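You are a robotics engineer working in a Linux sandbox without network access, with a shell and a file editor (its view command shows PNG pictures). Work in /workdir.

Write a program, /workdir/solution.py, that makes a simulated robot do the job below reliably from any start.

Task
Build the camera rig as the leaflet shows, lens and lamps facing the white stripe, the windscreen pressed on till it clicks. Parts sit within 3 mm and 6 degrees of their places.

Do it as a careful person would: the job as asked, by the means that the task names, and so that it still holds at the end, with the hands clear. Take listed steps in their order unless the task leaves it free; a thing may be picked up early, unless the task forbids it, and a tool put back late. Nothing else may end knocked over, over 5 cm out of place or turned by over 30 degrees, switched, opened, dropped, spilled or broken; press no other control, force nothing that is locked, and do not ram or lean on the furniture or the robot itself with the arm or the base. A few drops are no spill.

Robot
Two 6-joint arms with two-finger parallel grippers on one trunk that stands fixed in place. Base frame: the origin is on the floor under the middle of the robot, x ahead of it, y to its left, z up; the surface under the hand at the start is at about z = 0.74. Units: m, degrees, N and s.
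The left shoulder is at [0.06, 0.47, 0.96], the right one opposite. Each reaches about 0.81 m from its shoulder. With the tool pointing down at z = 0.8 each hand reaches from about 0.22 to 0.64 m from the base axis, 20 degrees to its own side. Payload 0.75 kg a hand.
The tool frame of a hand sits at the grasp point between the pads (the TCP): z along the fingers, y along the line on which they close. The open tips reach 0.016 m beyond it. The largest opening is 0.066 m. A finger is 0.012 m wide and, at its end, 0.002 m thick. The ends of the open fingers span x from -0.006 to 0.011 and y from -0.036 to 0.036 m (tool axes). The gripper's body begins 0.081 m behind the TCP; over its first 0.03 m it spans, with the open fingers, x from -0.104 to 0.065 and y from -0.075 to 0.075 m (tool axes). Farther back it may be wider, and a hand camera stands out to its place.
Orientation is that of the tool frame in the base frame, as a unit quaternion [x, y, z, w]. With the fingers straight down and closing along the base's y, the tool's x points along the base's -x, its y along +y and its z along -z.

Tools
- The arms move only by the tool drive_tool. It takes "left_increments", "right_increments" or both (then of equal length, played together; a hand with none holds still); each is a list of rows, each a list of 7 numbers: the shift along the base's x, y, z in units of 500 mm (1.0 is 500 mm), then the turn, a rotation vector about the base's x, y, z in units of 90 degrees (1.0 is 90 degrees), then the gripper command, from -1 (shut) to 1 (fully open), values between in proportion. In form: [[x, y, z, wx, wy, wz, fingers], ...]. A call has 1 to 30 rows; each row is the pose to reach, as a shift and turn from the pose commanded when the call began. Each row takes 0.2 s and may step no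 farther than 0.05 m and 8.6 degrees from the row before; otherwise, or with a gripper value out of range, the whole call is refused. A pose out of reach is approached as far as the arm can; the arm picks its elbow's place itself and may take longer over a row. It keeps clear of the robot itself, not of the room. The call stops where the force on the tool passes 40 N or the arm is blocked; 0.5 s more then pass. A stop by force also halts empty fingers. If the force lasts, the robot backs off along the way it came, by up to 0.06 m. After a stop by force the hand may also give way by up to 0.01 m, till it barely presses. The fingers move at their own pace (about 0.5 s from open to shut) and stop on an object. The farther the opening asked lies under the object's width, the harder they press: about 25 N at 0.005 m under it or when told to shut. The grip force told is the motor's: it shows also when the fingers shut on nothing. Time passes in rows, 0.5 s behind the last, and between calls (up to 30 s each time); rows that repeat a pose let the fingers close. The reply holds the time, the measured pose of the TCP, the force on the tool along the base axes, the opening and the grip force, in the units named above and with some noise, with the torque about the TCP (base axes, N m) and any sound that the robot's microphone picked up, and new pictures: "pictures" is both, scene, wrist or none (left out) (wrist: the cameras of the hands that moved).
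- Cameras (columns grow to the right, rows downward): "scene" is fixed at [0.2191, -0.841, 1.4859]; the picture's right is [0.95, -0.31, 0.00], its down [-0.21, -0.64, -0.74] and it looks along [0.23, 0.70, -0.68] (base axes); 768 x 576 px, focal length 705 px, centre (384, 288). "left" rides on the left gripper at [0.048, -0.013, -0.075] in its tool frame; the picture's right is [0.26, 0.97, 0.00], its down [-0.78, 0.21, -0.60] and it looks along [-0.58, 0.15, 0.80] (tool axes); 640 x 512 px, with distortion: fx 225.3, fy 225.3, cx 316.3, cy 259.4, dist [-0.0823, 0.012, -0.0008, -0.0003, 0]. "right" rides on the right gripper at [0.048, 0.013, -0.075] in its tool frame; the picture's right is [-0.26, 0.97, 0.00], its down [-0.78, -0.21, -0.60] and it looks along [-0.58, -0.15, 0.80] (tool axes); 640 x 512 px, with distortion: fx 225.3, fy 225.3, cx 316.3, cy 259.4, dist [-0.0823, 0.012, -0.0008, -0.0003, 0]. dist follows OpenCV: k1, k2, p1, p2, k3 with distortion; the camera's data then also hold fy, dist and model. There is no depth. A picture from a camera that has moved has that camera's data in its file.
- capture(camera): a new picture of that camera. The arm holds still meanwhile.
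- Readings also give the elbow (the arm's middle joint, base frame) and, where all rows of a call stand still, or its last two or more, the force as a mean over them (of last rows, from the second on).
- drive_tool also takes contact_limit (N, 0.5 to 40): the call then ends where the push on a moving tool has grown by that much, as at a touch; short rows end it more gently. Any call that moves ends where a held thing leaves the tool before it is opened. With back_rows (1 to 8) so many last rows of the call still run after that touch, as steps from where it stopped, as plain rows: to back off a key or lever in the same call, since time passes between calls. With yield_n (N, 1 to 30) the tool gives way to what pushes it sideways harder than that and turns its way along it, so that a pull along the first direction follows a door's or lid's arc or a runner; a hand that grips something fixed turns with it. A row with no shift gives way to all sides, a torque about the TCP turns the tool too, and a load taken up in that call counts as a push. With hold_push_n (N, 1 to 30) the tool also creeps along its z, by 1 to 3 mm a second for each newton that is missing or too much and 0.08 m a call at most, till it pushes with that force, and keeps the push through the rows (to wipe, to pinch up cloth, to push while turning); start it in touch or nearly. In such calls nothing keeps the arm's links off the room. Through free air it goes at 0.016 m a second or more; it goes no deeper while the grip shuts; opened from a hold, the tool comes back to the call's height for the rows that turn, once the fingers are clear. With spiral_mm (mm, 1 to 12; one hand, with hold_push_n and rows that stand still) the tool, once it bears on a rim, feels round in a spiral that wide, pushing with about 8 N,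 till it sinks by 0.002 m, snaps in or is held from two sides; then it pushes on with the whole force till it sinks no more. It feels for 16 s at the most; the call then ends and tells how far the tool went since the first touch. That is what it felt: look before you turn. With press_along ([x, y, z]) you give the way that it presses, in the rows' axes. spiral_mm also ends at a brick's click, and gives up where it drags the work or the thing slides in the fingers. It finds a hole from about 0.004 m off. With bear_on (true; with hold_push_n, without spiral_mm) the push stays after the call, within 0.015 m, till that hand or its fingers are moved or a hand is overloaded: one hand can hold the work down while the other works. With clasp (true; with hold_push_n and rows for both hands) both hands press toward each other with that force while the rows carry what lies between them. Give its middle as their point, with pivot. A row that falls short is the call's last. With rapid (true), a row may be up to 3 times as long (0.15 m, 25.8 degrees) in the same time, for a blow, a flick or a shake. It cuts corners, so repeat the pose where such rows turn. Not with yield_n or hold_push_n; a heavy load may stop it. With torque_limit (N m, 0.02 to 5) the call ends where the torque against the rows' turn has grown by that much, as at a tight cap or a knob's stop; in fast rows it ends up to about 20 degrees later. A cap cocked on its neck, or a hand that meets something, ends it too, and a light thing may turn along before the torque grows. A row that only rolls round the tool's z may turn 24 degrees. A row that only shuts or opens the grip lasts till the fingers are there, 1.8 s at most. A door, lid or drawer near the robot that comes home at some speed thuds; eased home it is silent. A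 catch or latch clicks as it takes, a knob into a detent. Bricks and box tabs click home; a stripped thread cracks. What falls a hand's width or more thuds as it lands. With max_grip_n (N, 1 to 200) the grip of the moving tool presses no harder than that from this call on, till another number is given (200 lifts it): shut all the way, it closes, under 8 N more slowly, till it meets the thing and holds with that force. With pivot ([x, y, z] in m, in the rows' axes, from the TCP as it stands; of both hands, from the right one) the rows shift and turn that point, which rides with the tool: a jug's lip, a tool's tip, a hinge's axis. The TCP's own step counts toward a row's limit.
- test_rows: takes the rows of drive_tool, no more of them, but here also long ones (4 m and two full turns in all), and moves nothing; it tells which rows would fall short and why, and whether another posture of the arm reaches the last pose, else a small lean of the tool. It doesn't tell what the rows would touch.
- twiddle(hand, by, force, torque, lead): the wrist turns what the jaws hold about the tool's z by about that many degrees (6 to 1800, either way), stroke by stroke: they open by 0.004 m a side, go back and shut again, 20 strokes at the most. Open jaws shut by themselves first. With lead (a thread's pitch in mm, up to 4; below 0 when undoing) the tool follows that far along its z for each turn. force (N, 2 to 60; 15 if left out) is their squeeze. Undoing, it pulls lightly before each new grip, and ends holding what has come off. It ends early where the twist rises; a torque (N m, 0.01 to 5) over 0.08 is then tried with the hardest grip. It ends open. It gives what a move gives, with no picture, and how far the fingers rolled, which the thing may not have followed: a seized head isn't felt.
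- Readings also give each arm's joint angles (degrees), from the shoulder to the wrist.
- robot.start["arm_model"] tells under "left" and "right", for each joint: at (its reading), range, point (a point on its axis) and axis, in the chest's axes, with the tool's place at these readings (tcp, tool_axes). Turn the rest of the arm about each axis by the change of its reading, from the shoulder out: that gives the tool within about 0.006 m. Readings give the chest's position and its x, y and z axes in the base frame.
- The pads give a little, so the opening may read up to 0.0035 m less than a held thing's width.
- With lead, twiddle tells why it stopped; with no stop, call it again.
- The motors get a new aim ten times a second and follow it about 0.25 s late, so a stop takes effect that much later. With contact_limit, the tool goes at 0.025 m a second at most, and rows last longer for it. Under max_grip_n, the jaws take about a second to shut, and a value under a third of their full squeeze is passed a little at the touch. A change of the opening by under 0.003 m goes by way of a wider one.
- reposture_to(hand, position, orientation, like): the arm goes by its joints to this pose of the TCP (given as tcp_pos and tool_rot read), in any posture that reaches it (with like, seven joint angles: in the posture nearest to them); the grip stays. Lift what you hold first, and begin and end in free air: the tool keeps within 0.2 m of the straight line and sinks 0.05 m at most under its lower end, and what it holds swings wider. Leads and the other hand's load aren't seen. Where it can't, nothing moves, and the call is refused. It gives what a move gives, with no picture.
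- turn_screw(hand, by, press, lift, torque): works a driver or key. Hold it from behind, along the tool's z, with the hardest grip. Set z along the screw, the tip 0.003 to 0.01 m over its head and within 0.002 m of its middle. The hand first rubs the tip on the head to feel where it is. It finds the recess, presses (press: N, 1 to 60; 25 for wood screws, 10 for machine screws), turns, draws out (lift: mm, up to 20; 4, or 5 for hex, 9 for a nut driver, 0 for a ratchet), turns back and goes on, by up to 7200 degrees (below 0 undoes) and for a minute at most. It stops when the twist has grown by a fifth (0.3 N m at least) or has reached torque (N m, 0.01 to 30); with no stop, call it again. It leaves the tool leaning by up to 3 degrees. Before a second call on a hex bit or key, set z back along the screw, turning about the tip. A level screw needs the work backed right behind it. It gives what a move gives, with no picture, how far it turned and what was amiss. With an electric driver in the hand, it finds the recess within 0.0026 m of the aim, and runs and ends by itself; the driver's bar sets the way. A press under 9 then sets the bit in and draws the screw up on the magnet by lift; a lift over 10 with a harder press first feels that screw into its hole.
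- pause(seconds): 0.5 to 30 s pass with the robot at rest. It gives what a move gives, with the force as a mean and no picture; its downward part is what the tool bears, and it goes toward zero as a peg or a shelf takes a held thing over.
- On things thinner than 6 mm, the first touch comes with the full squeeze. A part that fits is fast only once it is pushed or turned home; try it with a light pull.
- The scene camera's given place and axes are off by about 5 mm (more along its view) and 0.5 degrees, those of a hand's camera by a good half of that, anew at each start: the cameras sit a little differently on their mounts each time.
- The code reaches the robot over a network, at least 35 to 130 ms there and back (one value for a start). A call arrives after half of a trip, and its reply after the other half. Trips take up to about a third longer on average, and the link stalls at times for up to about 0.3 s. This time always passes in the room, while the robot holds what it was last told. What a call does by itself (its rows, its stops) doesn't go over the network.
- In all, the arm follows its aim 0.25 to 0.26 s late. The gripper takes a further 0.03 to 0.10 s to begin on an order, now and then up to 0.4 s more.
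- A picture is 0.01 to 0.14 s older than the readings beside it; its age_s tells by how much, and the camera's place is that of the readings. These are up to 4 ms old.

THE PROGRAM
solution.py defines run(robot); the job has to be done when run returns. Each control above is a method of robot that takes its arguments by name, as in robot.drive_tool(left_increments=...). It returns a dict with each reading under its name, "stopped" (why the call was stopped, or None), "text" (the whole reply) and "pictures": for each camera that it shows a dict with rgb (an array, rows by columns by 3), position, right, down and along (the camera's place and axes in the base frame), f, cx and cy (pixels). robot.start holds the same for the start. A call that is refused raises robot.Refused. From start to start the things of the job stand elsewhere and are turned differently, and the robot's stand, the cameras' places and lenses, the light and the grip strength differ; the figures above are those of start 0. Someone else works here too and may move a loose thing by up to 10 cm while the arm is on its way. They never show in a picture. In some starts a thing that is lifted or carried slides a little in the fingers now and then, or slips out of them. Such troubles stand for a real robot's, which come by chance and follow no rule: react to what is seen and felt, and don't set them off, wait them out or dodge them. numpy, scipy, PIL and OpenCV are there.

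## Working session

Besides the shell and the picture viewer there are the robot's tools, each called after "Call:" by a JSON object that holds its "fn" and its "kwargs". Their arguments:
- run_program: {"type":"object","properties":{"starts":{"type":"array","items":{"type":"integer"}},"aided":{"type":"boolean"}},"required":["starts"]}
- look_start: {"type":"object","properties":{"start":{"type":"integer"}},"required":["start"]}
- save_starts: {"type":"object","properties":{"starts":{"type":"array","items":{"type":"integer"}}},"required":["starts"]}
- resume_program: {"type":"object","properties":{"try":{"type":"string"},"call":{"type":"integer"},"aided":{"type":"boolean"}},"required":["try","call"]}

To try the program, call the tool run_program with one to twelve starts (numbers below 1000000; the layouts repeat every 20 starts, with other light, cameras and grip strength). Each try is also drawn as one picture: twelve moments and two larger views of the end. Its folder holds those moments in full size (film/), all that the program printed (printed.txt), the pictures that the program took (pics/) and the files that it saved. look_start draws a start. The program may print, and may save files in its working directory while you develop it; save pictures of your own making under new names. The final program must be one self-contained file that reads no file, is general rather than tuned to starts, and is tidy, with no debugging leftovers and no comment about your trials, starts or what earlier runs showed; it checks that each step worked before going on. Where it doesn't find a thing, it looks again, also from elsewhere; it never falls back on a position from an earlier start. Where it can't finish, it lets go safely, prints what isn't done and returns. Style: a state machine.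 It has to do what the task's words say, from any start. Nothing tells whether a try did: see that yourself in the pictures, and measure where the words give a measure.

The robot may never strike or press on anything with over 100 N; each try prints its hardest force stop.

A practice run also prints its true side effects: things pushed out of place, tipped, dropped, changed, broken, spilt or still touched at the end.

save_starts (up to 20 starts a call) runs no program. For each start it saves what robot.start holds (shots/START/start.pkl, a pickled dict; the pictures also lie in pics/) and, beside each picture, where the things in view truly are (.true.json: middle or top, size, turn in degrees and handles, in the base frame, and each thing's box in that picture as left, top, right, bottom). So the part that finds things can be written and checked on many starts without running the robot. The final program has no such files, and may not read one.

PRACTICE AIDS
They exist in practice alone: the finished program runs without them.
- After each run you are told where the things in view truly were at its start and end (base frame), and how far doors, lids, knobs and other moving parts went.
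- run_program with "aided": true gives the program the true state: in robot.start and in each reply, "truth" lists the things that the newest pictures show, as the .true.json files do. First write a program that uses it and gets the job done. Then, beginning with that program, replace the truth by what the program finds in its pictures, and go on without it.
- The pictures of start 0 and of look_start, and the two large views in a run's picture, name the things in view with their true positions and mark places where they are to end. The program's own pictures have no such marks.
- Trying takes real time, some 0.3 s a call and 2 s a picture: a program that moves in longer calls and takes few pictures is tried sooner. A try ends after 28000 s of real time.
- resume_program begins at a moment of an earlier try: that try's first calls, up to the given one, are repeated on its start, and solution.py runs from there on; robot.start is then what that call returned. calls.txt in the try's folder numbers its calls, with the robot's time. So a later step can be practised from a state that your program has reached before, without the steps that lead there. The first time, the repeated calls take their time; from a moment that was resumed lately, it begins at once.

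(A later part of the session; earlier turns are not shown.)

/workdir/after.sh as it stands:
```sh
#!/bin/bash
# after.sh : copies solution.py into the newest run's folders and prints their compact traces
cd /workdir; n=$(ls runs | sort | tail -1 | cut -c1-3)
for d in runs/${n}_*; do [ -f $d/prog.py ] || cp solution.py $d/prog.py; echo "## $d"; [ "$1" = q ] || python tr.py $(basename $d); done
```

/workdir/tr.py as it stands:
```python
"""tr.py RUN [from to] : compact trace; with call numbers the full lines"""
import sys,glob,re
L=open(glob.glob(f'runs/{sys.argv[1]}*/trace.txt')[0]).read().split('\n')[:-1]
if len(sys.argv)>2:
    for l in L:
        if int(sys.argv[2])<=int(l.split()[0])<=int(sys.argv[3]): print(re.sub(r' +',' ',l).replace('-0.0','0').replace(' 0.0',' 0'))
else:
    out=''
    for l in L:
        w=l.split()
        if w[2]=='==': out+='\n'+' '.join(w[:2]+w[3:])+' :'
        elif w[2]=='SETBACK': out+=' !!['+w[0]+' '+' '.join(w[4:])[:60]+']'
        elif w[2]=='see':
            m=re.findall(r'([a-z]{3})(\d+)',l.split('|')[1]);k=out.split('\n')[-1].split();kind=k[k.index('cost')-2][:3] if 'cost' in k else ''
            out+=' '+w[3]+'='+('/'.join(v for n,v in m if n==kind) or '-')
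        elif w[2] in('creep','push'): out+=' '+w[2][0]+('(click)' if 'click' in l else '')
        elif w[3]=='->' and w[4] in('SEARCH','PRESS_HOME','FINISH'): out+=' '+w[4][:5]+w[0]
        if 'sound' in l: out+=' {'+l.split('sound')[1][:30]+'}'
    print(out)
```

```bash
cd /workdir; ./after.sh q; cp -r src src_019; ls
```

```text
## runs/019_start142
## runs/019_start143
## runs/019_start144
## runs/019_start145
## runs/019_start146
## runs/019_start148
## runs/019_start149
## runs/019_start150
## runs/019_start151
## runs/019_start153
## runs/019_start155
## runs/019_start157
after.sh
build.py
camT.pkl
devhooks.py
devlog.py
dims.py
e1.py
e10.py
e11.py
e12.py
e13.py
e14.py
e15.py
e16.py
e2.py
e3.py
e4.py
e5.py
e6.py
e7.py
e8.py
e9.py
ed.py
exp1.py
exp2.py
exp3.py
exp4.py
exp_common.py
fing.py
fit0.py
fit1.pkl
fit1.py
fit2.py
j1.py
j10.py
j2.py
j3.py
j4.py
j5.py
j6.py
j7.py
j8.py
j9.py
jc.py
js.py
jt.py
k1.py
kin.py
ld.py
lib.py
mem.py
mem2.py
mont.py
mv.py
o1.py
o2.py
p1.py
p2.py
p3.py
p4.py
p5.py
pics
rp.py
runs
s1.py
shapes0.py
shots
smoke.py
solution.py
src
src_014b
src_015
src_017
src_018
src_019
start0
sv.py
sv2.py
sv3.py
sv4.py
t1.py
t10.py
t11.py
t12.py
t13.py
t2.py
t3.py
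t4.py
t5.py
t6.py
t7.py
t8.py
t9.py
tones.pkl
tr.py
tv.py
u1.py
u2.py
u3.py
u4.py
u5.py
u6.py
u7.py
v
vis0.py
run 017: 12 parallel starts -> OOM (4 GB sandbox); use <=6 starts a call. 104,109,112,114,116,119 built
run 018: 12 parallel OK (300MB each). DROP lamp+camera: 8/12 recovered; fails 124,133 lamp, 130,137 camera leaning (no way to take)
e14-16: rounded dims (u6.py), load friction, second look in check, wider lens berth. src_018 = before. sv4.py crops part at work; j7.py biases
```

```bash
cd /workdir; cat src/i_job*
```

```text
# ---------------------------------------------------------------- the job

# Poses of the left hand for the first look round (x, y, z, heading, tilt); the right hand mirrors them.
PARKED = (0.30, 0.50, 1.05, 0, 10)
LOOK_ROUND = (PARKED, (0.48, 0.30, 0.95, 25, -30), (0.37, 0.18, 0.94, -20, -17), (0.41, 0.26, 0.96, -22, 17),
              (0.56, 0.20, 0.95, -7, 33))
SEARCH_POINTS = np.array([(x, y, TABLE_Z) for y in (0.0, 0.22, -0.22, 0.44, -0.44) for x in (0.33, 0.6)])
BESIDE = np.array([[0, 0], [0, 0], [0, 1.2], [0, -1.2], [1.2, 0], [-1.2, 0]]) * MM     # aims of the tries at a mouth
MOST_SETBACKS = 15      # for one step


class State(enum.Enum):
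    SURVEY = enum.auto()
    CHOOSE = enum.auto()
    SEARCH = enum.auto()
    APPROACH = enum.auto()
    GRASP = enum.auto()
    CARRY = enum.auto()
    SET_DOWN = enum.auto()
    INSERT = enum.auto()
    PRESS_HOME = enum.auto()
    CHECK = enum.auto()
    INSPECT = enum.auto()
    RECOVER = enum.auto()
    FINISH = enum.auto()
    DONE = enum.auto()


def least_gap(shape, place, seat):
    """The twist from a seat to a place in the seat's axes, less the turn that leaves the shape alike; and that turn."""
    local, period = inv(seat) @ place, 2 * np.pi / shape.symmetry if shape.symmetry else 1e-9
    alike = pose(rot_z(period * np.round(np.arctan2(local[1, 0] - local[0, 1], local[0, 0] + local[1, 1]) / period)))
    return gap(local @ inv(alike), np.eye(4)), alike


def squared(shape, T, middle):
    """A part's pose in the tool's axes once the pads have turned it square and centred its point `middle`."""
    closing = T[1, :3] * (np.abs(T[1, :3]) == np.abs(T[1, :3]).max() if shape.symmetry else [1, 1, 0])
    axis, pads = T[:3, :3] @ unit(closing), pose(p=PAD)
    T = pads @ pose(turn(unit(np.cross(axis, [0, 1, 0])) * np.arccos(min(axis[1], 1)))) @ inv(pads) @ T
    return shifted(T, [0, -apply(T, middle)[1], 0])


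class Job:
    """The state machine: each state is the method of its name and gives the next state."""

    def __init__(self, robot):
        self.robot, self.world = robot, World(robot.start)
        self.belief, self.planner, self.driver = self.world.belief, Planner(self.world), Driver(robot, self.world)
        self.lenient = Planner(self.world, margin=-0.5 * MM, grace=3 * MM)
        self.built, self.setbacks = {}, collections.Counter()
        self.name = "left"                      # the hand at work
        self.step = self.part = self.way = None
        self.origin = self.held_width = None    # where the part in the hand was taken up, and its width
        self.only_moving = False                # whether that part goes to a stop whatever its grasp
        self.stumbles = 0                       # setbacks since it was taken up
        self.views, self.lost_at, self.unchecked = [], None, []
        self.clicked = self.inspected = False

    def run(self):
        """A setback, a refused call or a fit that breaks down leads to recovery."""
        state = State.SURVEY
        while state is not State.DONE:
            try:
                state = getattr(self, state.name.lower())()
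            except (Setback, self.robot.Refused, ValueError) as setback:
                print(f"{self.step.name if self.step else 'look round'}: {setback}")
                state = State.DONE if state is State.FINISH else State.RECOVER

    # ---- what is at hand

    @property
    def hand(self):
        return self.world.hands[self.name]

    @property
    def holding(self):
        return self.part is not None and self.part.parent is self.hand

    @property
    def host(self):
        return self.built[self.step.host]

    @property
    def seat(self):
        return self.host.place() @ self.step.seat

    @property
    def slipped_out(self):
        return self.world.openings[self.name] < max(self.held_width - 4 * MM, 0.6 * self.held_width)

    @property
    def next_step(self):
        return next((step for step in STEPS if step.name not in self.built), None)

    @property
    def can_go_on(self):
        return self.next_step is None or not self.world.lacking("base", "leaflet") and self.loose(self.next_step.kind)

    def loose(self, kind=None):
        return [body for body in self.world.bodies if body.kind in GRIPS and kind in (None, body.kind)
                and body not in self.built.values()]

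    # ---- looking

    def see(self, reply, doubtful=(), calibrate=False):
        """Takes in the picture of the hand at work."""
        view = self.world.view(self.name, reply["pictures"][self.name], calibrate)
        self.world.observe(view, doubtful)
        return view

    def see_scene(self):
        self.keep(self.world.view("scene", self.robot.capture(camera="scene")["pictures"]["scene"]))
        self.world.observe(self.views[-1])

    def look_at(self, point):
        """Looks at a point from a side that the kept views don't show. Gives the view, or None if no hand can."""
        lookout = self.planner.lookout(point, [view.camera.place()[:3, 3] for view in self.views])
        if lookout is None:
            return None
        self.driver.arms[lookout[0]].opening = FULL_OPENING
        self.keep(self.see(self.travel(*lookout, look=True)))
        return self.views[-1]

    def absent(self, body):
        """Whether looks from two more sides bear out that a thing isn't where it should be."""
        in_sight = False
        for view in filter(None, (self.look_at(body.middle()) for _ in range(2))):
            if view.confirms(body):
                return False
            in_sight |= body in view.shares
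        self.world.missed.discard(body)
        return in_sight

    def scan(self, point):
        """Looks at a point once more, and adds the missing things that the last views show."""
        self.look_at(point)
        if len(self.views) < 2:
            return
        known, views = set(self.world.bodies), registered(self.views[-3:])
        find_in_racks(self.world, views)
        if not self.world.lacking("base"):
            self.find_in_seats(views)
            for kind in self.world.lacking(*GRIPS):
                mouths = [(self.built[step.host].place() @ step.seat, step.depth * MM) for step in STEPS
                          if step.kind == kind and step.host in self.built and step.name not in self.built]
                find_fallen(self.world, views, kind, point, mouths)
        take_stock(self.world, self.views[-3:])
        self.unchecked += [part for part in self.loose() if part not in known]

    def find_in_seats(self, views):
        hosts = dict(self.built, base=self.world.of_kind("base")[0])
        for step in STEPS:
            if step.name not in hosts and step.host in hosts and self.world.lacking(step.kind):
                part = adopt(self.world, views, step.kind, step.seat, spread(1.0, 1.5), hosts[step.host], SURE_FIT)
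                hosts.update({step.name: part} if part else {})

    def keep(self, view):
        """Keeps a view for later, with the camera's place as it is now."""
        if view.camera.parent is not None:
            view.camera = self.belief.snapshot(view.camera)
        self.views.append(view)
        if self.step and len(self.views) > 3:
            self.views[-4].maps.clear()

    def forget_views(self):
        for view in self.views:
            if view.camera not in self.world.cameras.values():
                self.belief.remove(view.camera)
        self.views = []

    def lose(self, body, view=None):
        """Gives up a thing's place; a picture that should have shown it may show where it is now."""
        middle = body.middle()
        self.setbacks[self.step] += 1
        self.world.remove(body)
        beneath = relief(self.world, grid_around(middle, 0.04, GRID_STEP)).max()
        self.lost_at = np.r_[middle[:2], min(beneath, middle[2])]
        self.built = {name: part for name, part in self.built.items() if part in self.world.bodies}
        self.part = None
        if view:
            self.keep(view)
        return State.SEARCH

    # ---- moving

    def posted(self, name, x, y, z, heading, tilt):
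        chain = self.world.hands[name].chain
        return chain.inverse(pose(aimed(-chain.sign * heading * DEG, tilt * DEG), (x, -chain.sign * y, z)))

    def travel(self, name, goal, look=False):
        """Takes an arm to the joint readings, clear of all things; the other arm is parked first."""
        for other in HANDS:
            if other != name:
                self.park(other)
        self.name = name
        return self.follow_route(name, goal, look)

    def follow_route(self, name, goal, look=False):
        path = self.planner.route(name, goal, self.driver.arms[name].opening or self.world.openings[name],
                                  self.part if self.holding else None)
        if path is None:
            raise Setback("no clear way")
        return self.driver.travel({name: path}, look)

    def park(self, name):
        goal = self.posted(name, *PARKED)
        if np.abs(self.world.hands[name].q - goal).max() > 5 * DEG:
            self.follow_route(name, goal)

    def reading(self, name, tool):
        return self.driver.arms[name].readings([tool])[0]

    def back_off(self, look=False):
        return self.driver.glide(self.name, [backed(self.hand.place(), STANDOFF)], look, 20 * MM)

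    # ---- the part in the hand

    def push(self, force, look=False):
        """Pushes the part down with a force; with none, relaxes the arm."""
        return self.driver.push(self.name, -force * UP, self.part.T[:3, 3], look)

    def lower(self, distance, stride):
        """Lowers the part for as long as it follows, with a light push where it sticks. Tells whether it got so far."""
        def height():
            return self.part.place()[2, 3]

        goal = height() - distance
        while height() > goal:
            before, way = height(), min(stride, height() - goal + 2 * MM)
            self.driver.slide(self.name, [shifted(self.hand.place(), -way * UP)])
            if height() > max(goal, before - max(way / 2, 1 * MM)):
                self.push(3)
            if height() > before - 1 * MM:
                break
        return height() <= goal

    def let_go(self):
        """Relaxes the arm, opens the fingers, draws them back and looks at the part."""
        part = self.part
        self.push(0)
        self.belief.attach(part, self.host if self.way.seats else None)
        self.belief.loosen(part, spread(1.0, 2.0))
        if self.way.seats:
            miss, alike = least_gap(part.shape, part.place(), self.seat)
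            drop = max(miss[2], 0) / 2
            doubt = spread(1.0, 1.0, 1.5 + drop / MM, 2.0, 2.0, 2.0)
            self.belief.reset(part, shifted(self.step.seat, drop * UP) @ alike, doubt)
            self.allow_for_play()
        self.driver.grip(self.name, self.world.openings[self.name] + LET_GO_BY + 2 * MM)
        return self.see(self.back_off(look=True), doubtful=[part])

    def put_down(self):
        """Lowers the part onto whatever is under it, and lets go."""
        self.way.seats = False
        with contextlib.suppress(Setback):
            self.lower(self.part.middle()[2] - TABLE_Z, 10 * MM)
        self.let_go()

    def allow_for_play(self):
        """The parts under the seat may have rocked in their pockets."""
        body = self.host
        while body.parent is not None:
            self.belief.loosen(body, spread(0.2, 0.2, 0.05, 0.7, 0.7, 0.7))
            body = body.parent

    def see_held(self, reply, guesses=()):
        """Takes in a picture with the part in the hand, where it may have slid between the pads."""
        if self.slipped_out:
            raise Setback("the part has slipped out")
        part, before = self.part, self.part.T
        self.belief.loosen(part, spread(1.5, 0.2, 1.5, 0.5, 3.0, 0.5))
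        view = self.see(reply)
        if view.shares.get(part, 0) < SURE_FIT:
            share, place = max((self.world.trial(view, part.shape, self.hand.place() @ T, sigma, [part])
                                for T in [before, *guesses] for sigma in (spread(3.0, 4.0), spread(6.0, 10.0)) * 2),
                               key=lambda trial: trial[0])
            if share > view.shares.get(part, 0) + 0.08:
                self.belief.reset(part, inv(self.hand.place()) @ place, spread(2.0, 3.0))
                self.world.track(view, part)
            if not view.confirms(part):
                raise Setback("can't see how the part sits in the hand")
        if (np.abs(gap(part.T, before)) < spread(1.0, 1.5)).all():
            self.belief.pin(part, before, spread(0.5, 0.7))
        if not guesses and (np.abs(gap(part.T, inv(self.way.tool))) > spread(5.0, 7.0)).any():
            raise Setback("the part has slid in the fingers")

    def take_back(self):
        """Turns the part's way round, to where it was taken up."""
        self.way, self.only_moving = dataclasses.replace(self.way, target=self.origin, seats=False), True

    def aim(self, height, beside=(0, 0)):
        """The tool's pose that has the part's foot a height over its seat."""
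        alike = least_gap(self.part.shape, self.part.place(), self.seat)[1]
        return self.seat @ pose(p=(*beside, height)) @ alike @ inv(self.part.T)

    def miss(self):
        """How the part lies against its seat."""
        return least_gap(self.part.shape, self.part.place(), self.seat)[0]

    def creep_to(self, height, beside=(0, 0), look=False, slack=1.2):
        sigma = spread(0.3, 0.3, slack, 0.7, 0.7, 0.6 if self.part.shape.symmetry else 5.0)
        return self.driver.creep(self.name, self.aim(height, beside), self.part.T[:3, 3], -UP, sigma, look)

    def accept(self, part):
        """Counts the step as done if the part sits in its seat."""
        miss, alike = least_gap(part.shape, part.place(), self.seat)
        if (np.abs(miss) > spread(3.0, 3.0, 3.5, 6, 6, 6)).any() or part.kind == "windscreen" and not self.clicked:
            return False
        self.belief.attach(part, self.host)
        part.T = part.T @ inv(alike)
        self.belief.pin(part, self.step.seat, spread(0.4, 0.4, 0.4, 0.6, 0.6, 1.2))
        self.built[self.step.name] = part
        return True

    # ---- states

    def survey(self):
        """Looks round with both hands and finds the things."""
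        reply = self.robot.start
        for number, post in enumerate((None,) + LOOK_ROUND):
            if post:
                reply = self.driver.travel({name: [self.posted(name, *post)] for name in HANDS}, look=True)
            for name in HANDS:
                view = self.world.view(name, reply["pictures"][name], calibrate=number < 3)
                self.keep(view)
                if self.world.lacking("base"):
                    find_base(self.world, view)
                self.world.observe(view)
            if post is PARKED:
                self.see_scene()
        take_stock(self.world, self.views)
        self.forget_views()
        self.world.missed.clear()
        self.unchecked = self.loose()
        return State.CHOOSE

    def choose(self):
        """Clears up doubts about the things, then picks the next step, its part and the way to take it."""
        self.part, self.step = None, self.next_step
        if self.setbacks[self.step] > MOST_SETBACKS:
            return State.FINISH
        for body in self.world.bodies:
            if body in self.world.missed and self.absent(body):
                return self.lose(body)
        if self.step is None:
            return State.FINISH if self.inspected else State.INSPECT
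        if self.lost_at is not None or not self.can_go_on:
            return State.SEARCH
        self.forget_views()
        self.built["base"], = self.world.of_kind("base")
        parts = self.loose(self.step.kind)
        if any(map(self.accept, parts)):
            return State.CHOOSE
        self.only_moving = True
        while self.unchecked:
            self.part = self.unchecked.pop()
            self.way = self.part in self.loose() and self.planner.rescue(self.part, self.built["base"])
            if self.way:
                return State.APPROACH
        self.only_moving = False
        parts = [part for part in parts if overlaps(part.shape, self.seat, [part])] or parts
        ways = {part: self.planner.pick(part, self.seat, self.step) or self.lenient.pick(part, self.seat, self.step)
                or self.planner.shift(part) or self.lenient.shift(part) for part in parts}
        self.way = cheapest(ways.values())
        if self.way is None:
            self.lose(parts[0])
            raise Setback("no way to take the part")
        self.part = next(part for part, way in ways.items() if way is self.way)
        return State.APPROACH

    def search(self):
        """Looks for what is missing: around where it was, then all over."""
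        points = SEARCH_POINTS
        if self.lost_at is not None:
            below = np.r_[self.lost_at[:2], TABLE_Z]
            points = [self.lost_at, self.lost_at, below, below, *points[np.argsort(norm(points - below))]]
        self.lost_at = None
        for point in points:
            if self.world.lacking("base", "leaflet", *GRIPS):
                self.scan(point)
        if not self.can_go_on:
            self.forget_views()
            self.setbacks[self.step] += MOST_SETBACKS // 3
            raise Setback("the part isn't to be seen")
        return State.CHOOSE

    def approach(self):
        """Brings the open fingers round the part, with a look from afar and one from close by."""
        part, way = self.part, self.way
        self.driver.arms[way.hand].opening = min(way.width + OPEN_BY, FULL_OPENING)
        reply = self.travel(way.hand, self.reading(way.hand, backed(part.place() @ way.tool, STANDOFF)), look=True)
        self.belief.loosen(part, spread(2.0, 2.0, 0.3, 0.3, 0.3, 3.0))
        view = self.see(reply, doubtful=[part], calibrate=True)
        other_way = turned_over(self.world, view, part)
        if other_way is not None:
            self.belief.attach(part, None)
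            self.belief.reset(part, other_way, spread(1.5, 1.5))
            self.world.track(view, part)
            raise Setback("the part lies the other way round")
        if not view.confirms(part):
            return self.lose(part, view)
        if self.world.missed and not self.setbacks[self.step]:
            raise Setback("something nearby may have moved")
        tool = part.place() @ way.tool
        view = self.see(self.driver.glide(way.hand, [backed(tool, STANDOFF - 8 * MM), backed(tool, 12 * MM)], True))
        if not view.confirms(part):
            return self.lose(part, self.see(self.back_off(look=True)))
        for _ in range(3):
            tool = part.place() @ way.tool
            self.driver.creep(way.hand, tool, PAD, tool[:3, 2], spread(0.5, 0.5, 0.8, 1.0, 1.0, 1.0))
            if (np.abs(gap(inv(tool) @ self.hand.place(), np.eye(4))) < spread(1.8, 1.2, 1.8, 2.0, 3.0, 2.0)).all():
                break
        return State.GRASP

    def grasp(self):
        """Shuts the fingers, checks the width, lifts the part and looks at how it sits."""
        part, self.origin, self.stumbles = self.part, self.part.place(), 0
        self.driver.grip(self.name, 0)
        self.held_width = self.world.openings[self.name]
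        narrowest = min(grip[1] for grip in GRIPS[part.kind]) * MM
        if not max(narrowest - 4.5 * MM, narrowest / 4) < self.held_width < self.way.width + 3 * MM:
            self.belief.loosen(part, spread(3.0, 3.0, 0.5, 1.0, 1.0, 8.0))
            self.driver.grip(self.name, self.way.width + OPEN_BY)
            raise Setback("the fingers missed the part")
        self.belief.attach(part, self.hand)
        self.belief.loosen(part, spread(0.8, 1.0, 0.8, 1.5, 1.5, 2.0))
        guesses = [squared(part.shape, part.T, apply(self.way.tool, PAD)), part.T]
        part.T = guesses[0]
        self.see_held(self.driver.glide(self.name, [shifted(self.hand.place(), LIFT * UP)], look=True), guesses)
        return State.CARRY

    def carry(self):
        """Plans anew for the grasp as it is, and carries the part over its seat or its stop."""
        part = self.part
        self.way.tool = inv(part.T)
        if not self.only_moving:
            grasp = {self.name: Grasps(self.way.tool[None], np.array([self.held_width]), np.zeros(1))}
            square = np.abs(part.T[1, :3]).max() > np.cos(7 * DEG) or not part.shape.symmetry
            way = (self.lenient.onward if square else self.lenient.stop)(part, grasp, self.seat, self.step)
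            self.setbacks[self.step] += way is None or way.seats < self.way.seats
            if way is None and self.way.seats:
                self.take_back()
            self.way = way or self.way
        tool = shifted(self.way.target, (HOVER + self.way.seats * self.step.depth * MM) * UP) @ self.way.tool
        reply = self.travel(self.name, self.reading(self.name, tool), look=True)
        if self.way.seats:
            self.allow_for_play()
        self.see_held(reply)
        if self.way.seats and self.host in self.world.missed:
            self.take_back()
            raise Setback("the seat isn't where it was")
        return State.INSERT if self.way.seats else State.SET_DOWN

    def set_down(self):
        """Leaves the part on the table."""
        part = self.part
        self.setbacks[self.step] += 1
        self.driver.slide(self.name, [shifted(self.way.target, h * UP) @ inv(part.T) for h in (12 * MM, -2 * MM)])
        self.push(1.5)
        view = self.let_go()
        if not view.confirms(part):
            return self.lose(part, view)
        if (np.abs(gap(resting(part, TABLE_Z), part.place())) < spread(5.0, 6.0)).all():
            self.belief.pin(part, resting(part, TABLE_Z), RESTING * [100, 100, 2, 2, 2, 100])
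        return State.CHOOSE

    def insert(self):
        """Lines the part up over the mouth by sight and lets it in; from the rim it looks and tries again."""
        depth = self.step.depth * MM
        inside = max(depth - 6 * MM, depth / 2)
        self.driver.heard_click = False
        self.see_held(self.driver.glide(self.name, [self.aim(depth + 10 * MM)], look=True, pace=10 * MM))
        self.see_held(self.creep_to(depth + 5 * MM, look=True))
        for beside in BESIDE * (1 + self.setbacks[self.step] % 3 / 2):
            for height in (3.5, 3.0, 2.5):
                miss = self.miss() - np.r_[beside, np.zeros(4)]
                if norm(miss[:2]) < 0.8 * MM and norm(miss[3:]) < 2.5 * DEG and miss[2] < depth + 7 * MM:
                    break
                self.creep_to(min(miss[2], depth + height * MM), beside)
            self.creep_to(inside - 1.5 * MM, beside, slack=0.8)
            if self.miss()[2] > inside:
                self.push(3)
            if self.miss()[2] < depth - 2 * MM and self.lower(self.miss()[2] - inside, 5 * MM):
                return State.PRESS_HOME
            self.allow_for_play()
            self.see_held(self.push(0, look=True))
            if self.miss()[2] < inside:
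                return State.PRESS_HOME
            self.see_held(self.driver.glide(self.name, [self.aim(depth + 5 * MM)], look=True))
        raise Setback("the part won't go in")

    def press_home(self):
        """Slides the part down to its seat; the windscreen is pressed on till it clicks."""
        self.lower(self.miss()[2] - 2 * MM, 14 * MM)
        if self.step.kind != "windscreen":
            if self.miss()[2] > 4 * MM:
                self.push(7)
            return State.CHECK
        for force in (7, 12, 17, 22):
            if not self.driver.heard_click:
                self.push(force)
        self.clicked = self.driver.heard_click
        if not self.clicked:
            raise Setback("no click")
        return State.CHECK

    def check(self):
        """Lets go and makes sure by sight, from more sides where one leaves doubt, that the part sits in its place."""
        part, view = self.part, self.let_go()
        self.keep(view)
        if not view.confirms(part) and self.absent(part):
            return self.lose(part)
        for _ in range(2):
            if self.accept(part):
                return State.CHOOSE
            self.belief.loosen(part, spread(1.0, 1.0, 3.0, 2.0, 2.0, 2.0))
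            self.look_at(part.middle())
        self.belief.attach(part, None)
        if not self.accept(part):
            raise Setback("the part isn't in its place")
        return State.CHOOSE

    def inspect(self):
        """Looks at the whole rig once more, with the hands out of the way."""
        for name in HANDS:
            self.park(name)
        self.see_scene()
        self.inspected = True
        return State.CHOOSE

    def recover(self):
        """Gets the hand clear after a setback, and goes on unless there were too many."""
        self.setbacks[self.step] += 1
        if self.holding and self.slipped_out:
            self.lose(self.part)
            self.driver.grip(self.name, FULL_OPENING)
        if self.setbacks[self.step] > MOST_SETBACKS + 2:
            return State.FINISH
        self.stumbles += 1
        if self.holding and self.stumbles > 6:
            self.put_down()
        if self.holding:
            over_seat = self.way.seats and norm(self.miss()[:2]) < 10 * MM
            sunk = max(self.step.depth * MM - self.miss()[2], 0) if over_seat else 0
            self.push(0)
            with contextlib.suppress(Setback):
                self.driver.glide(self.name, [shifted(self.hand.place(), (HOVER + sunk) * UP)])
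            if self.stumbles > 3 or self.setbacks[self.step] > MOST_SETBACKS:
                self.take_back()
            return State.RECOVER if self.slipped_out else State.CARRY
        if self.planner.arm_clearance(self.name, self.hand.place()[None], self.hand.q[None], FULL_OPENING) < AMPLE:
            with contextlib.suppress(Setback):
                self.back_off()
        return State.CHOOSE

    def finish(self):
        """Tells what isn't done, puts down what is held and draws the hands clear."""
        undone = [step.name for step in STEPS if step.name not in self.built]
        print("Not done: " + ", ".join(undone) if undone else "The rig is built.")
        if self.holding:
            self.put_down()
        for name in HANDS:
            with contextlib.suppress(Setback):
                self.park(name)
        return State.DONE


def run(robot):
    Job(robot).run()
```

```bash
cd /workdir; ls runs/019_start145 | head; cat runs/019_start145/printed.txt | cut -c1-200 | head -60; cat tr.py; cat after.sh
```

```text
calls.txt
film
film.png
log.pkl
pics
printed.txt
prog.py
solution.py
trace.txt
windscreen: no click
windscreen: the part has slid in the fingers
windscreen: the part lies the other way round
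windscreen: no click
windscreen: the part has slid in the fingers
windscreen: stopped in row 3 (right hand): the held thing left the too
windscreen: stopped in row 4 (left hand): the held thing left the tool
camera battery: stopped in row 2 (left hand): the force on the tool pa
camera battery: the part has slid in the fingers
camera battery: the part has slid in the fingers
camera battery: the part isn't in its place
camera battery: the part lies the other way round
camera battery: stopped in row 15 (left hand): the held thing left the
windscreen: the part lies the other way round
Not done: windscreen, left pole, right pole, left lamp, right lamp, le
clock 1099 calls 422 real 2172 cpu 301 mem 295 {'remote': 1, 'drive': 1, 'camera battery': 13, 'windscreen': 16}
"""tr.py RUN [from to] : compact trace; with call numbers the full lines"""
import sys,glob,re
L=open(glob.glob(f'runs/{sys.argv[1]}*/trace.txt')[0]).read().split('\n')[:-1]
if len(sys.argv)>2:
    for l in L:
        if int(sys.argv[2])<=int(l.split()[0])<=int(sys.argv[3]): print(re.sub(r' +',' ',l).replace('-0.0','0').replace(' 0.0',' 0'))
else:
    out=''
    for l in L:
        w=l.split()
        if w[2]=='==': out+='\n'+' '.join(w[:2]+w[3:])+' :'
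        elif w[2]=='SETBACK': out+=' !!['+w[0]+' '+' '.join(w[4:])[:60]+']'
        elif w[2]=='see':
            m=re.findall(r'([a-z]{3})(\d+)',l.split('|')[1]);k=out.split('\n')[-1].split();kind=k[k.index('cost')-2][:3] if 'cost' in k else ''
            out+=' '+w[3]+'='+('/'.join(v for n,v in m if n==kind) or '-')
        elif w[2] in('creep','push'): out+=' '+w[2][0]+('(click)' if 'click' in l else '')
        elif w[3]=='->' and w[4] in('SEARCH','PRESS_HOME','FINISH'): out+=' '+w[4][:5]+w[0]
        if 'sound' in l: out+=' {'+l.split('sound')[1][:30]+'}'
    print(out)
#!/bin/bash
# after.sh : copies solution.py into the newest run's folders and prints their compact traces
cd /workdir; n=$(ls runs | sort | tail -1 | cut -c1-3)
for d in runs/${n}_*; do [ -f $d/prog.py ] || cp solution.py $d/prog.py; echo "## $d"; [ "$1" = q ] || python tr.py $(basename $d); done
```

```bash
cd /workdir; cat src/h_arms*
```

```text
# ---------------------------------------------------------------- moving the arms

FRICTION = np.array([0.17, 0.33, 0.36, 0.15, 0.2, 0.12]) * DEG        # by how much each joint trails its command
LOAD_FRICTION = np.array([0, 0.06, 0, 0, 0, 0]) * DEG                 # and by how much more per N m
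STIFFNESS = np.array([43.0, 280.0, 227.0, 12.0, 38.0, 10.0])          # N m per radian
SAG, SAG_AT_REST = np.array([[0, 0.19, 0, 0, 0, 0], [0, 0.4, -0.25, 0, 0, 0]]) * DEG     # per N m, and without load
TURNING_ERROR, RUNNING_ERROR = 0.12 * DEG, 0.025 * DEG              # of a joint that turns round, or goes on
OVERRUN = np.array([10, 2.5, 10, 10, 4, 3]) * DEG                   # how far a move may leave the planned ranges
ROWS_PER_CALL = 20


class Setback(Exception):
    """A step didn't go as planned."""


def eased(chain, path):
    """The path with its last row drawn out, so that the joints don't swing past their aim."""
    twist = gap(*chain.forward(path[-2:]))
    length = norm(twist[:3]) + 0.2 * norm(twist[3:])
    shares = [0.6, 0.88] if length > 20 * MM else [0.75] if length > 7 * MM else []
    return np.r_[path[:-1], path[-2] + np.outer(shares + [1], path[-1] - path[-2])]


class Arm:
    """Turns paths of joint readings into commands that make up for the joints' friction and load."""

    def __init__(self, name, hand):
        self.name, self.hand, self.opening = name, hand, FULL_OPENING
        self.lead = np.zeros(6)     # commanded less read joint angles
        self.play = np.zeros(6)     # the part of the lead that friction takes up

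    @property
    def command(self):
        return self.hand.q + self.lead

    def friction(self, q):
        return FRICTION + LOAD_FRICTION * np.abs(self.hand.chain.weight_torque(q))

    def along(self, path, exact=True):
        """Commands for a path; on an exact path a joint that turns round first takes up its play."""
        q, load, commands = self.hand.q, self.lead - self.play, [self.command]
        for target in path:
            play = np.where(np.abs(target - q) > 0.01 * DEG, np.sign(target - q) * self.friction(target), self.play)
            if exact and np.abs(play - self.play).max() > 0.6 * DEG:
                commands.append(q + load + play)
            commands.append(target + load + play)
            q, self.play = target, play
        return eased(self.hand.chain, resample(self.hand.chain, commands, 0.9))[1:]

    def readings(self, tools):
        path = self.hand.reading_for(np.asarray(tools))
        if not ((path > JOINT_LOW - OVERRUN) & (path < JOINT_HIGH + OVERRUN)).all():
            raise Setback("out of reach")
        return path

    def line(self, goals, pace):
        """Joint readings along straight lines through poses of the tool, `pace` apart."""
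        start, tools = self.hand.place(), []
        for goal in goals:
            twist = gap(goal, start)
            count = int(np.ceil(max(norm(twist[:3]) / pace, norm(twist[3:]) / (6 * DEG), 1)))
            tools += [nudge(start, twist * k / count) for k in range(1, count + 1)]
            start = goal
        return self.readings(tools)

    def fine_step(self, goal, point, ahead, sigma):
        """Readings that bring the tool near the goal most surely, judged at a point that rides with the tool.

        Joints that would have to turn round, now or for the way ahead, stay put where the others can do without.
        """
        chain, q = self.hand.chain, self.hand.q
        wanted, further = self.readings([goal, shifted(goal, 6 * MM * ahead)]) - q
        further -= wanted
        A = chain.jacobian(q, apply(chain.forward(q), point))
        A[:3] -= np.outer(ahead, ahead) @ A[:3] * (1 - sigma[0] / sigma[2])
        A /= np.r_[[sigma[0]] * 3, sigma[3:]][:, None]
        options = []
        for free in map(np.array, itertools.product((False, True), repeat=6)):
            step = np.zeros(6)
            step[free] = np.linalg.lstsq(A[:, free], A @ wanted, rcond=None)[0]
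            now = free * np.where(step * self.play > 0, RUNNING_ERROR, TURNING_ERROR)
            later = (np.where(free, step, self.play) * further < 0) * np.minimum(np.abs(further), TURNING_ERROR)
            options.append((norm(A @ (step - wanted)) ** 2 + (A ** 2).sum(0) @ (now ** 2 + later ** 2), step))
        return q + min(options, key=lambda option: option[0])[1]

    def pushing(self, force, point):
        """The lead with which the tool pushes with a force at a point that rides with it."""
        chain, q = self.hand.chain, self.hand.q
        bend = chain.jacobian(q, apply(chain.forward(q), point))[:3].T @ force / STIFFNESS
        return bend + np.tanh(bend / self.friction(q)) * self.friction(q)

    def rows(self, commands):
        """The rows of a drive, raised by what the shoulder sags under the arm's weight."""
        chain, q = self.hand.chain, np.r_[[self.command], commands]
        start, *tools = chain.forward(q - SAG * chain.weight_torque(q) + SAG_AT_REST)
        units, grip = np.repeat([0.5, np.pi / 2], 3), 2 * self.opening / FULL_OPENING - 1
        return [[*(gap(T, start) / units).tolist(), float(grip)] for T in tools]


class Driver:
    """Plays commands on the robot and keeps the world's readings up to date."""

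    def __init__(self, robot, world):
        self.robot, self.world = robot, world
        self.arms = {name: Arm(name, hand) for name, hand in world.hands.items()}
        self.heard_click = False

    def play(self, commands, look=False, **options):
        """Plays the commands of one arm or both; for a picture they rest a moment longer."""
        count = max(map(len, commands.values())) + look
        for first in range(0, count, ROWS_PER_CALL):
            numbers = np.arange(first, min(first + ROWS_PER_CALL, count))
            chunk = {self.arms[name]: path[numbers.clip(0, len(path) - 1)] for name, path in commands.items()}
            reply = self.robot.drive_tool(pictures="wrist" if look and numbers[-1] == count - 1 else "none", **options,
                                          **{arm.name + "_increments": arm.rows(path) for arm, path in chunk.items()})
            self.world.read(reply)
            self.heard_click |= any(word in str(reply.get("heard")) for word in ("snap", "click"))
            for arm, path in chunk.items():
                arm.lead = path[-1] - arm.hand.q
                if reply["stopped"]:
                    arm.lead, arm.play = np.zeros((2, 6))
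            if reply["stopped"]:
                raise Setback(reply["stopped"])
        return reply

    def travel(self, paths, look=False, exact=False):
        """Moves through free air, after which the lead is all friction."""
        reply = self.play({name: self.arms[name].along(path, exact) for name, path in paths.items()}, look)
        for name in paths:
            self.arms[name].lead = self.arms[name].play.copy()
        return reply

    def glide(self, name, goals, look=False, pace=15 * MM):
        """Moves along straight lines that end in free air."""
        return self.travel({name: self.arms[name].line(goals, pace)}, look, exact=True)

    def slide(self, name, goals):
        """Moves slowly along straight lines that end in touch."""
        arm = self.arms[name]
        return self.play({name: arm.along(arm.line(goals, 8 * MM))})

    def creep(self, name, goal, point, ahead, sigma, look=False):
        arm = self.arms[name]
        before, target = arm.hand.q, arm.fine_step(goal, point, ahead, sigma)
        reply = self.play({name: arm.along([target])}, look)
        stuck = (arm.hand.q - before) * (target - before) < 0.3 * (target - before) ** 2
        arm.play -= stuck * np.sign(arm.play) * 0.08 * DEG
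        return reply

    def push(self, name, force, point, look=False):
        """Pushes with a force, or relaxes the arm if that is zero."""
        arm = self.arms[name]
        lead, friction = arm.pushing(force, point), arm.friction(arm.hand.q)
        arm.play = lead.clip(-friction, friction)
        return self.play({name: resample(arm.hand.chain, [arm.command, arm.hand.q + lead], 0.25)[1:]}, look)

    def grip(self, name, opening, look=False):
        arm = self.arms[name]
        arm.opening = min(opening, FULL_OPENING)
        return self.play({name: np.array([arm.command] * 2)}, look)
```

```bash
cd /workdir; python tr.py 019_start145 | cut -c1-330
```

```text
6 17 riser riser left cost 1.1 seats lean 0>0 w 50 : l6=84 l7=84 c l8=84 l9=82 l10=80 c l11=79 c PRESS16 p l12=76
20 74 remote remote right cost 4.4 stop lean 0>0 w 28 : r6=84 r7=83 c r8=88 r9=73 p p r10=84
32 105 remote remote left cost 0.2 seats lean 10>10 w 28 : l13=76 l14=69 c l15=81 l16=81 l17=89 c l18=86 c PRESS42 p l19=85
46 135 camera camera left cost 1.4 seats lean 0>0 w 42 : l20=71 l21=79 c l22=74 l23=78 l24=77 c l25=76 c c p PRESS59 p l26=64
63 166 drive drive right cost 1.7 seats lean 20>20 w 10 : r11=88 r12=85 c r13=84 r14=90 r15=88 c r16=89 c c p p r17=91 r18=85 c c c c PRESS82 p r19=85
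87 209 camera battery battery left cost 1.0 seats lean 10>10 w 33 : l27=92 l28=90 c l29=88 l30=85 l31=85 c l32=85 c c c c p p l33=85 l34=85 c PRESS104 p l35=93
109 246 holder holder left cost 1.0 seats lean 10>10 w 28 : l36=79 l37=86 c l38=86 l39=85 l40=88 c l41=86 c PRESS118 p l42=91
122 270 microphone microphone left cost 0.1 seats lean 10>9 w 20 : l43=83 l44=81 c l45=30 l46=76 l47=84 c l48=62 c c c c p PRESS135 p l49=47
140 304 windscreen windscreen right cost 1.1 seats lean 30>27 w 36 : r20=87 r21=74 c r22=81 r23=79 r24=80 c r25=80 c c c p PRESS153 p p p p p !![159 no click] p r26=39 !![162 the part has slid in the fingers] p r27=76 p p r28=23 SEARC170 { thud} l50=- r29=-
174 381 windscreen windscreen right cost 6.7 stop lean 2>0 w 36 : r30=74 !![176 the part lies the other way round]
177 397 windscreen windscreen right cost 5.3 seats lean 25>70 w 36 : r31=90 r32=86 c c r33=79 r34=87 r35=87 c r36=87 c PRESS189 p p p p !![195 no click] p r37=42 !![200 the part has slid in the fingers] p r38=84 r39=84 c r40=82 c PRESS208 p p !![213 stopped in row 3 (right hand): the held thing left the tool;] { thud} SEARC215 r
218 484 windscreen windscreen left cost 6.2 seats lean 42>50 w 36 : l52=65 l53=71 c l54=84 l55=80 l56=82 c l57=81 c PRESS228 p p !![233 stopped in row 4 (left hand): the held thing left the tool; ] { thud} SEARC234 l58=- r42=- r43=- l59=- SEARC240 l60=- r44=- l61=15 l62=-
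246 597 camera camera left cost 1.5 seats lean 24>1 w 42 : l63=52 l64=52 c l65=48 l66=47 l67=45 c l68=47 c c c p p l69=46 l70=45 c c p PRESS264 p p l71=51
270 636 drive drive right cost 13.5 stop lean 9>10 w 22 : r45=0 SEARC272 r46=- r47=-
274 655 camera battery battery left cost 1.0 seats lean 10>10 w 15 : l72=93 l73=82 c l74=88 l75=88 l76=84 c l77=76 c c c c PRESS287 !![289 stopped in row 2 (left hand): the force on the tool passed i] p l78=35 !![292 the part has slid in the fingers] p l79=27 !![295 the part has slid in the fingers] p l80=79 p p l81=88
303 714 camera battery battery left cost 1.0 seats lean 10>10 w 15 : l82=86 l83=83 c c l84=87 l85=82 l86=86 c l87=81 c c c c PRESS316 p p p p p l88=55 r48=45 l89=61 !![330 the part isn't in its place] l90=- l91=- SEARC332 l92=- l93=- l94=- l95=- l96=- l97=- l98=-
340 818 camera battery battery left cost 1.0 seats lean 8>10 w 15 : l99=49 l100=40 l101=41 SEARC343 r49=-
345 836 camera battery battery left cost 8.5 stop lean 58>30 w 15 : l102=89 l103=91 c c c l104=90 l105=91 p p l106=90 l107=-
360 885 camera battery battery left cost 2.7 seats lean 30>60 w 15 : l108=57 !![361 the part lies the other way round]
361 896 camera battery battery left cost 2.9 seats lean 31>60 w 15 : l109=90 l110=87 c c l111=89 !![369 stopped in row 15 (left hand): the held thing left the tool;] SEARC370 l113=- r50=- l114=- r51=- SEARC377 l115=-
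379 963 camera battery battery left cost 2.8 seats lean 32>60 w 15 : l116=88 l117=82 c l118=90 l119=91 l120=87 c l121=88 c PRESS389 p l122=86
394 1006 microphone microphone right cost 5.3 seats lean 23>70 w 20 : r52=96 r53=91 c r54=92 r55=90 r56=88 c r57=89 c PRESS405 p r58=93
409 1041 windscreen windscreen left cost 12.3 stop lean 36>20 w 36 : l123=37 SEARC412 l124=-
413 1061 windscreen windscreen left cost 8.2 stop lean 27>60 w 36 : l125=50 l126=39 l127=23 SEARC416 l128=-
418 1082 windscreen windscreen left cost 5.9 seats lean 35>69 w 36 : l129=42 !![420 the part lies the other way round] FINIS421
```

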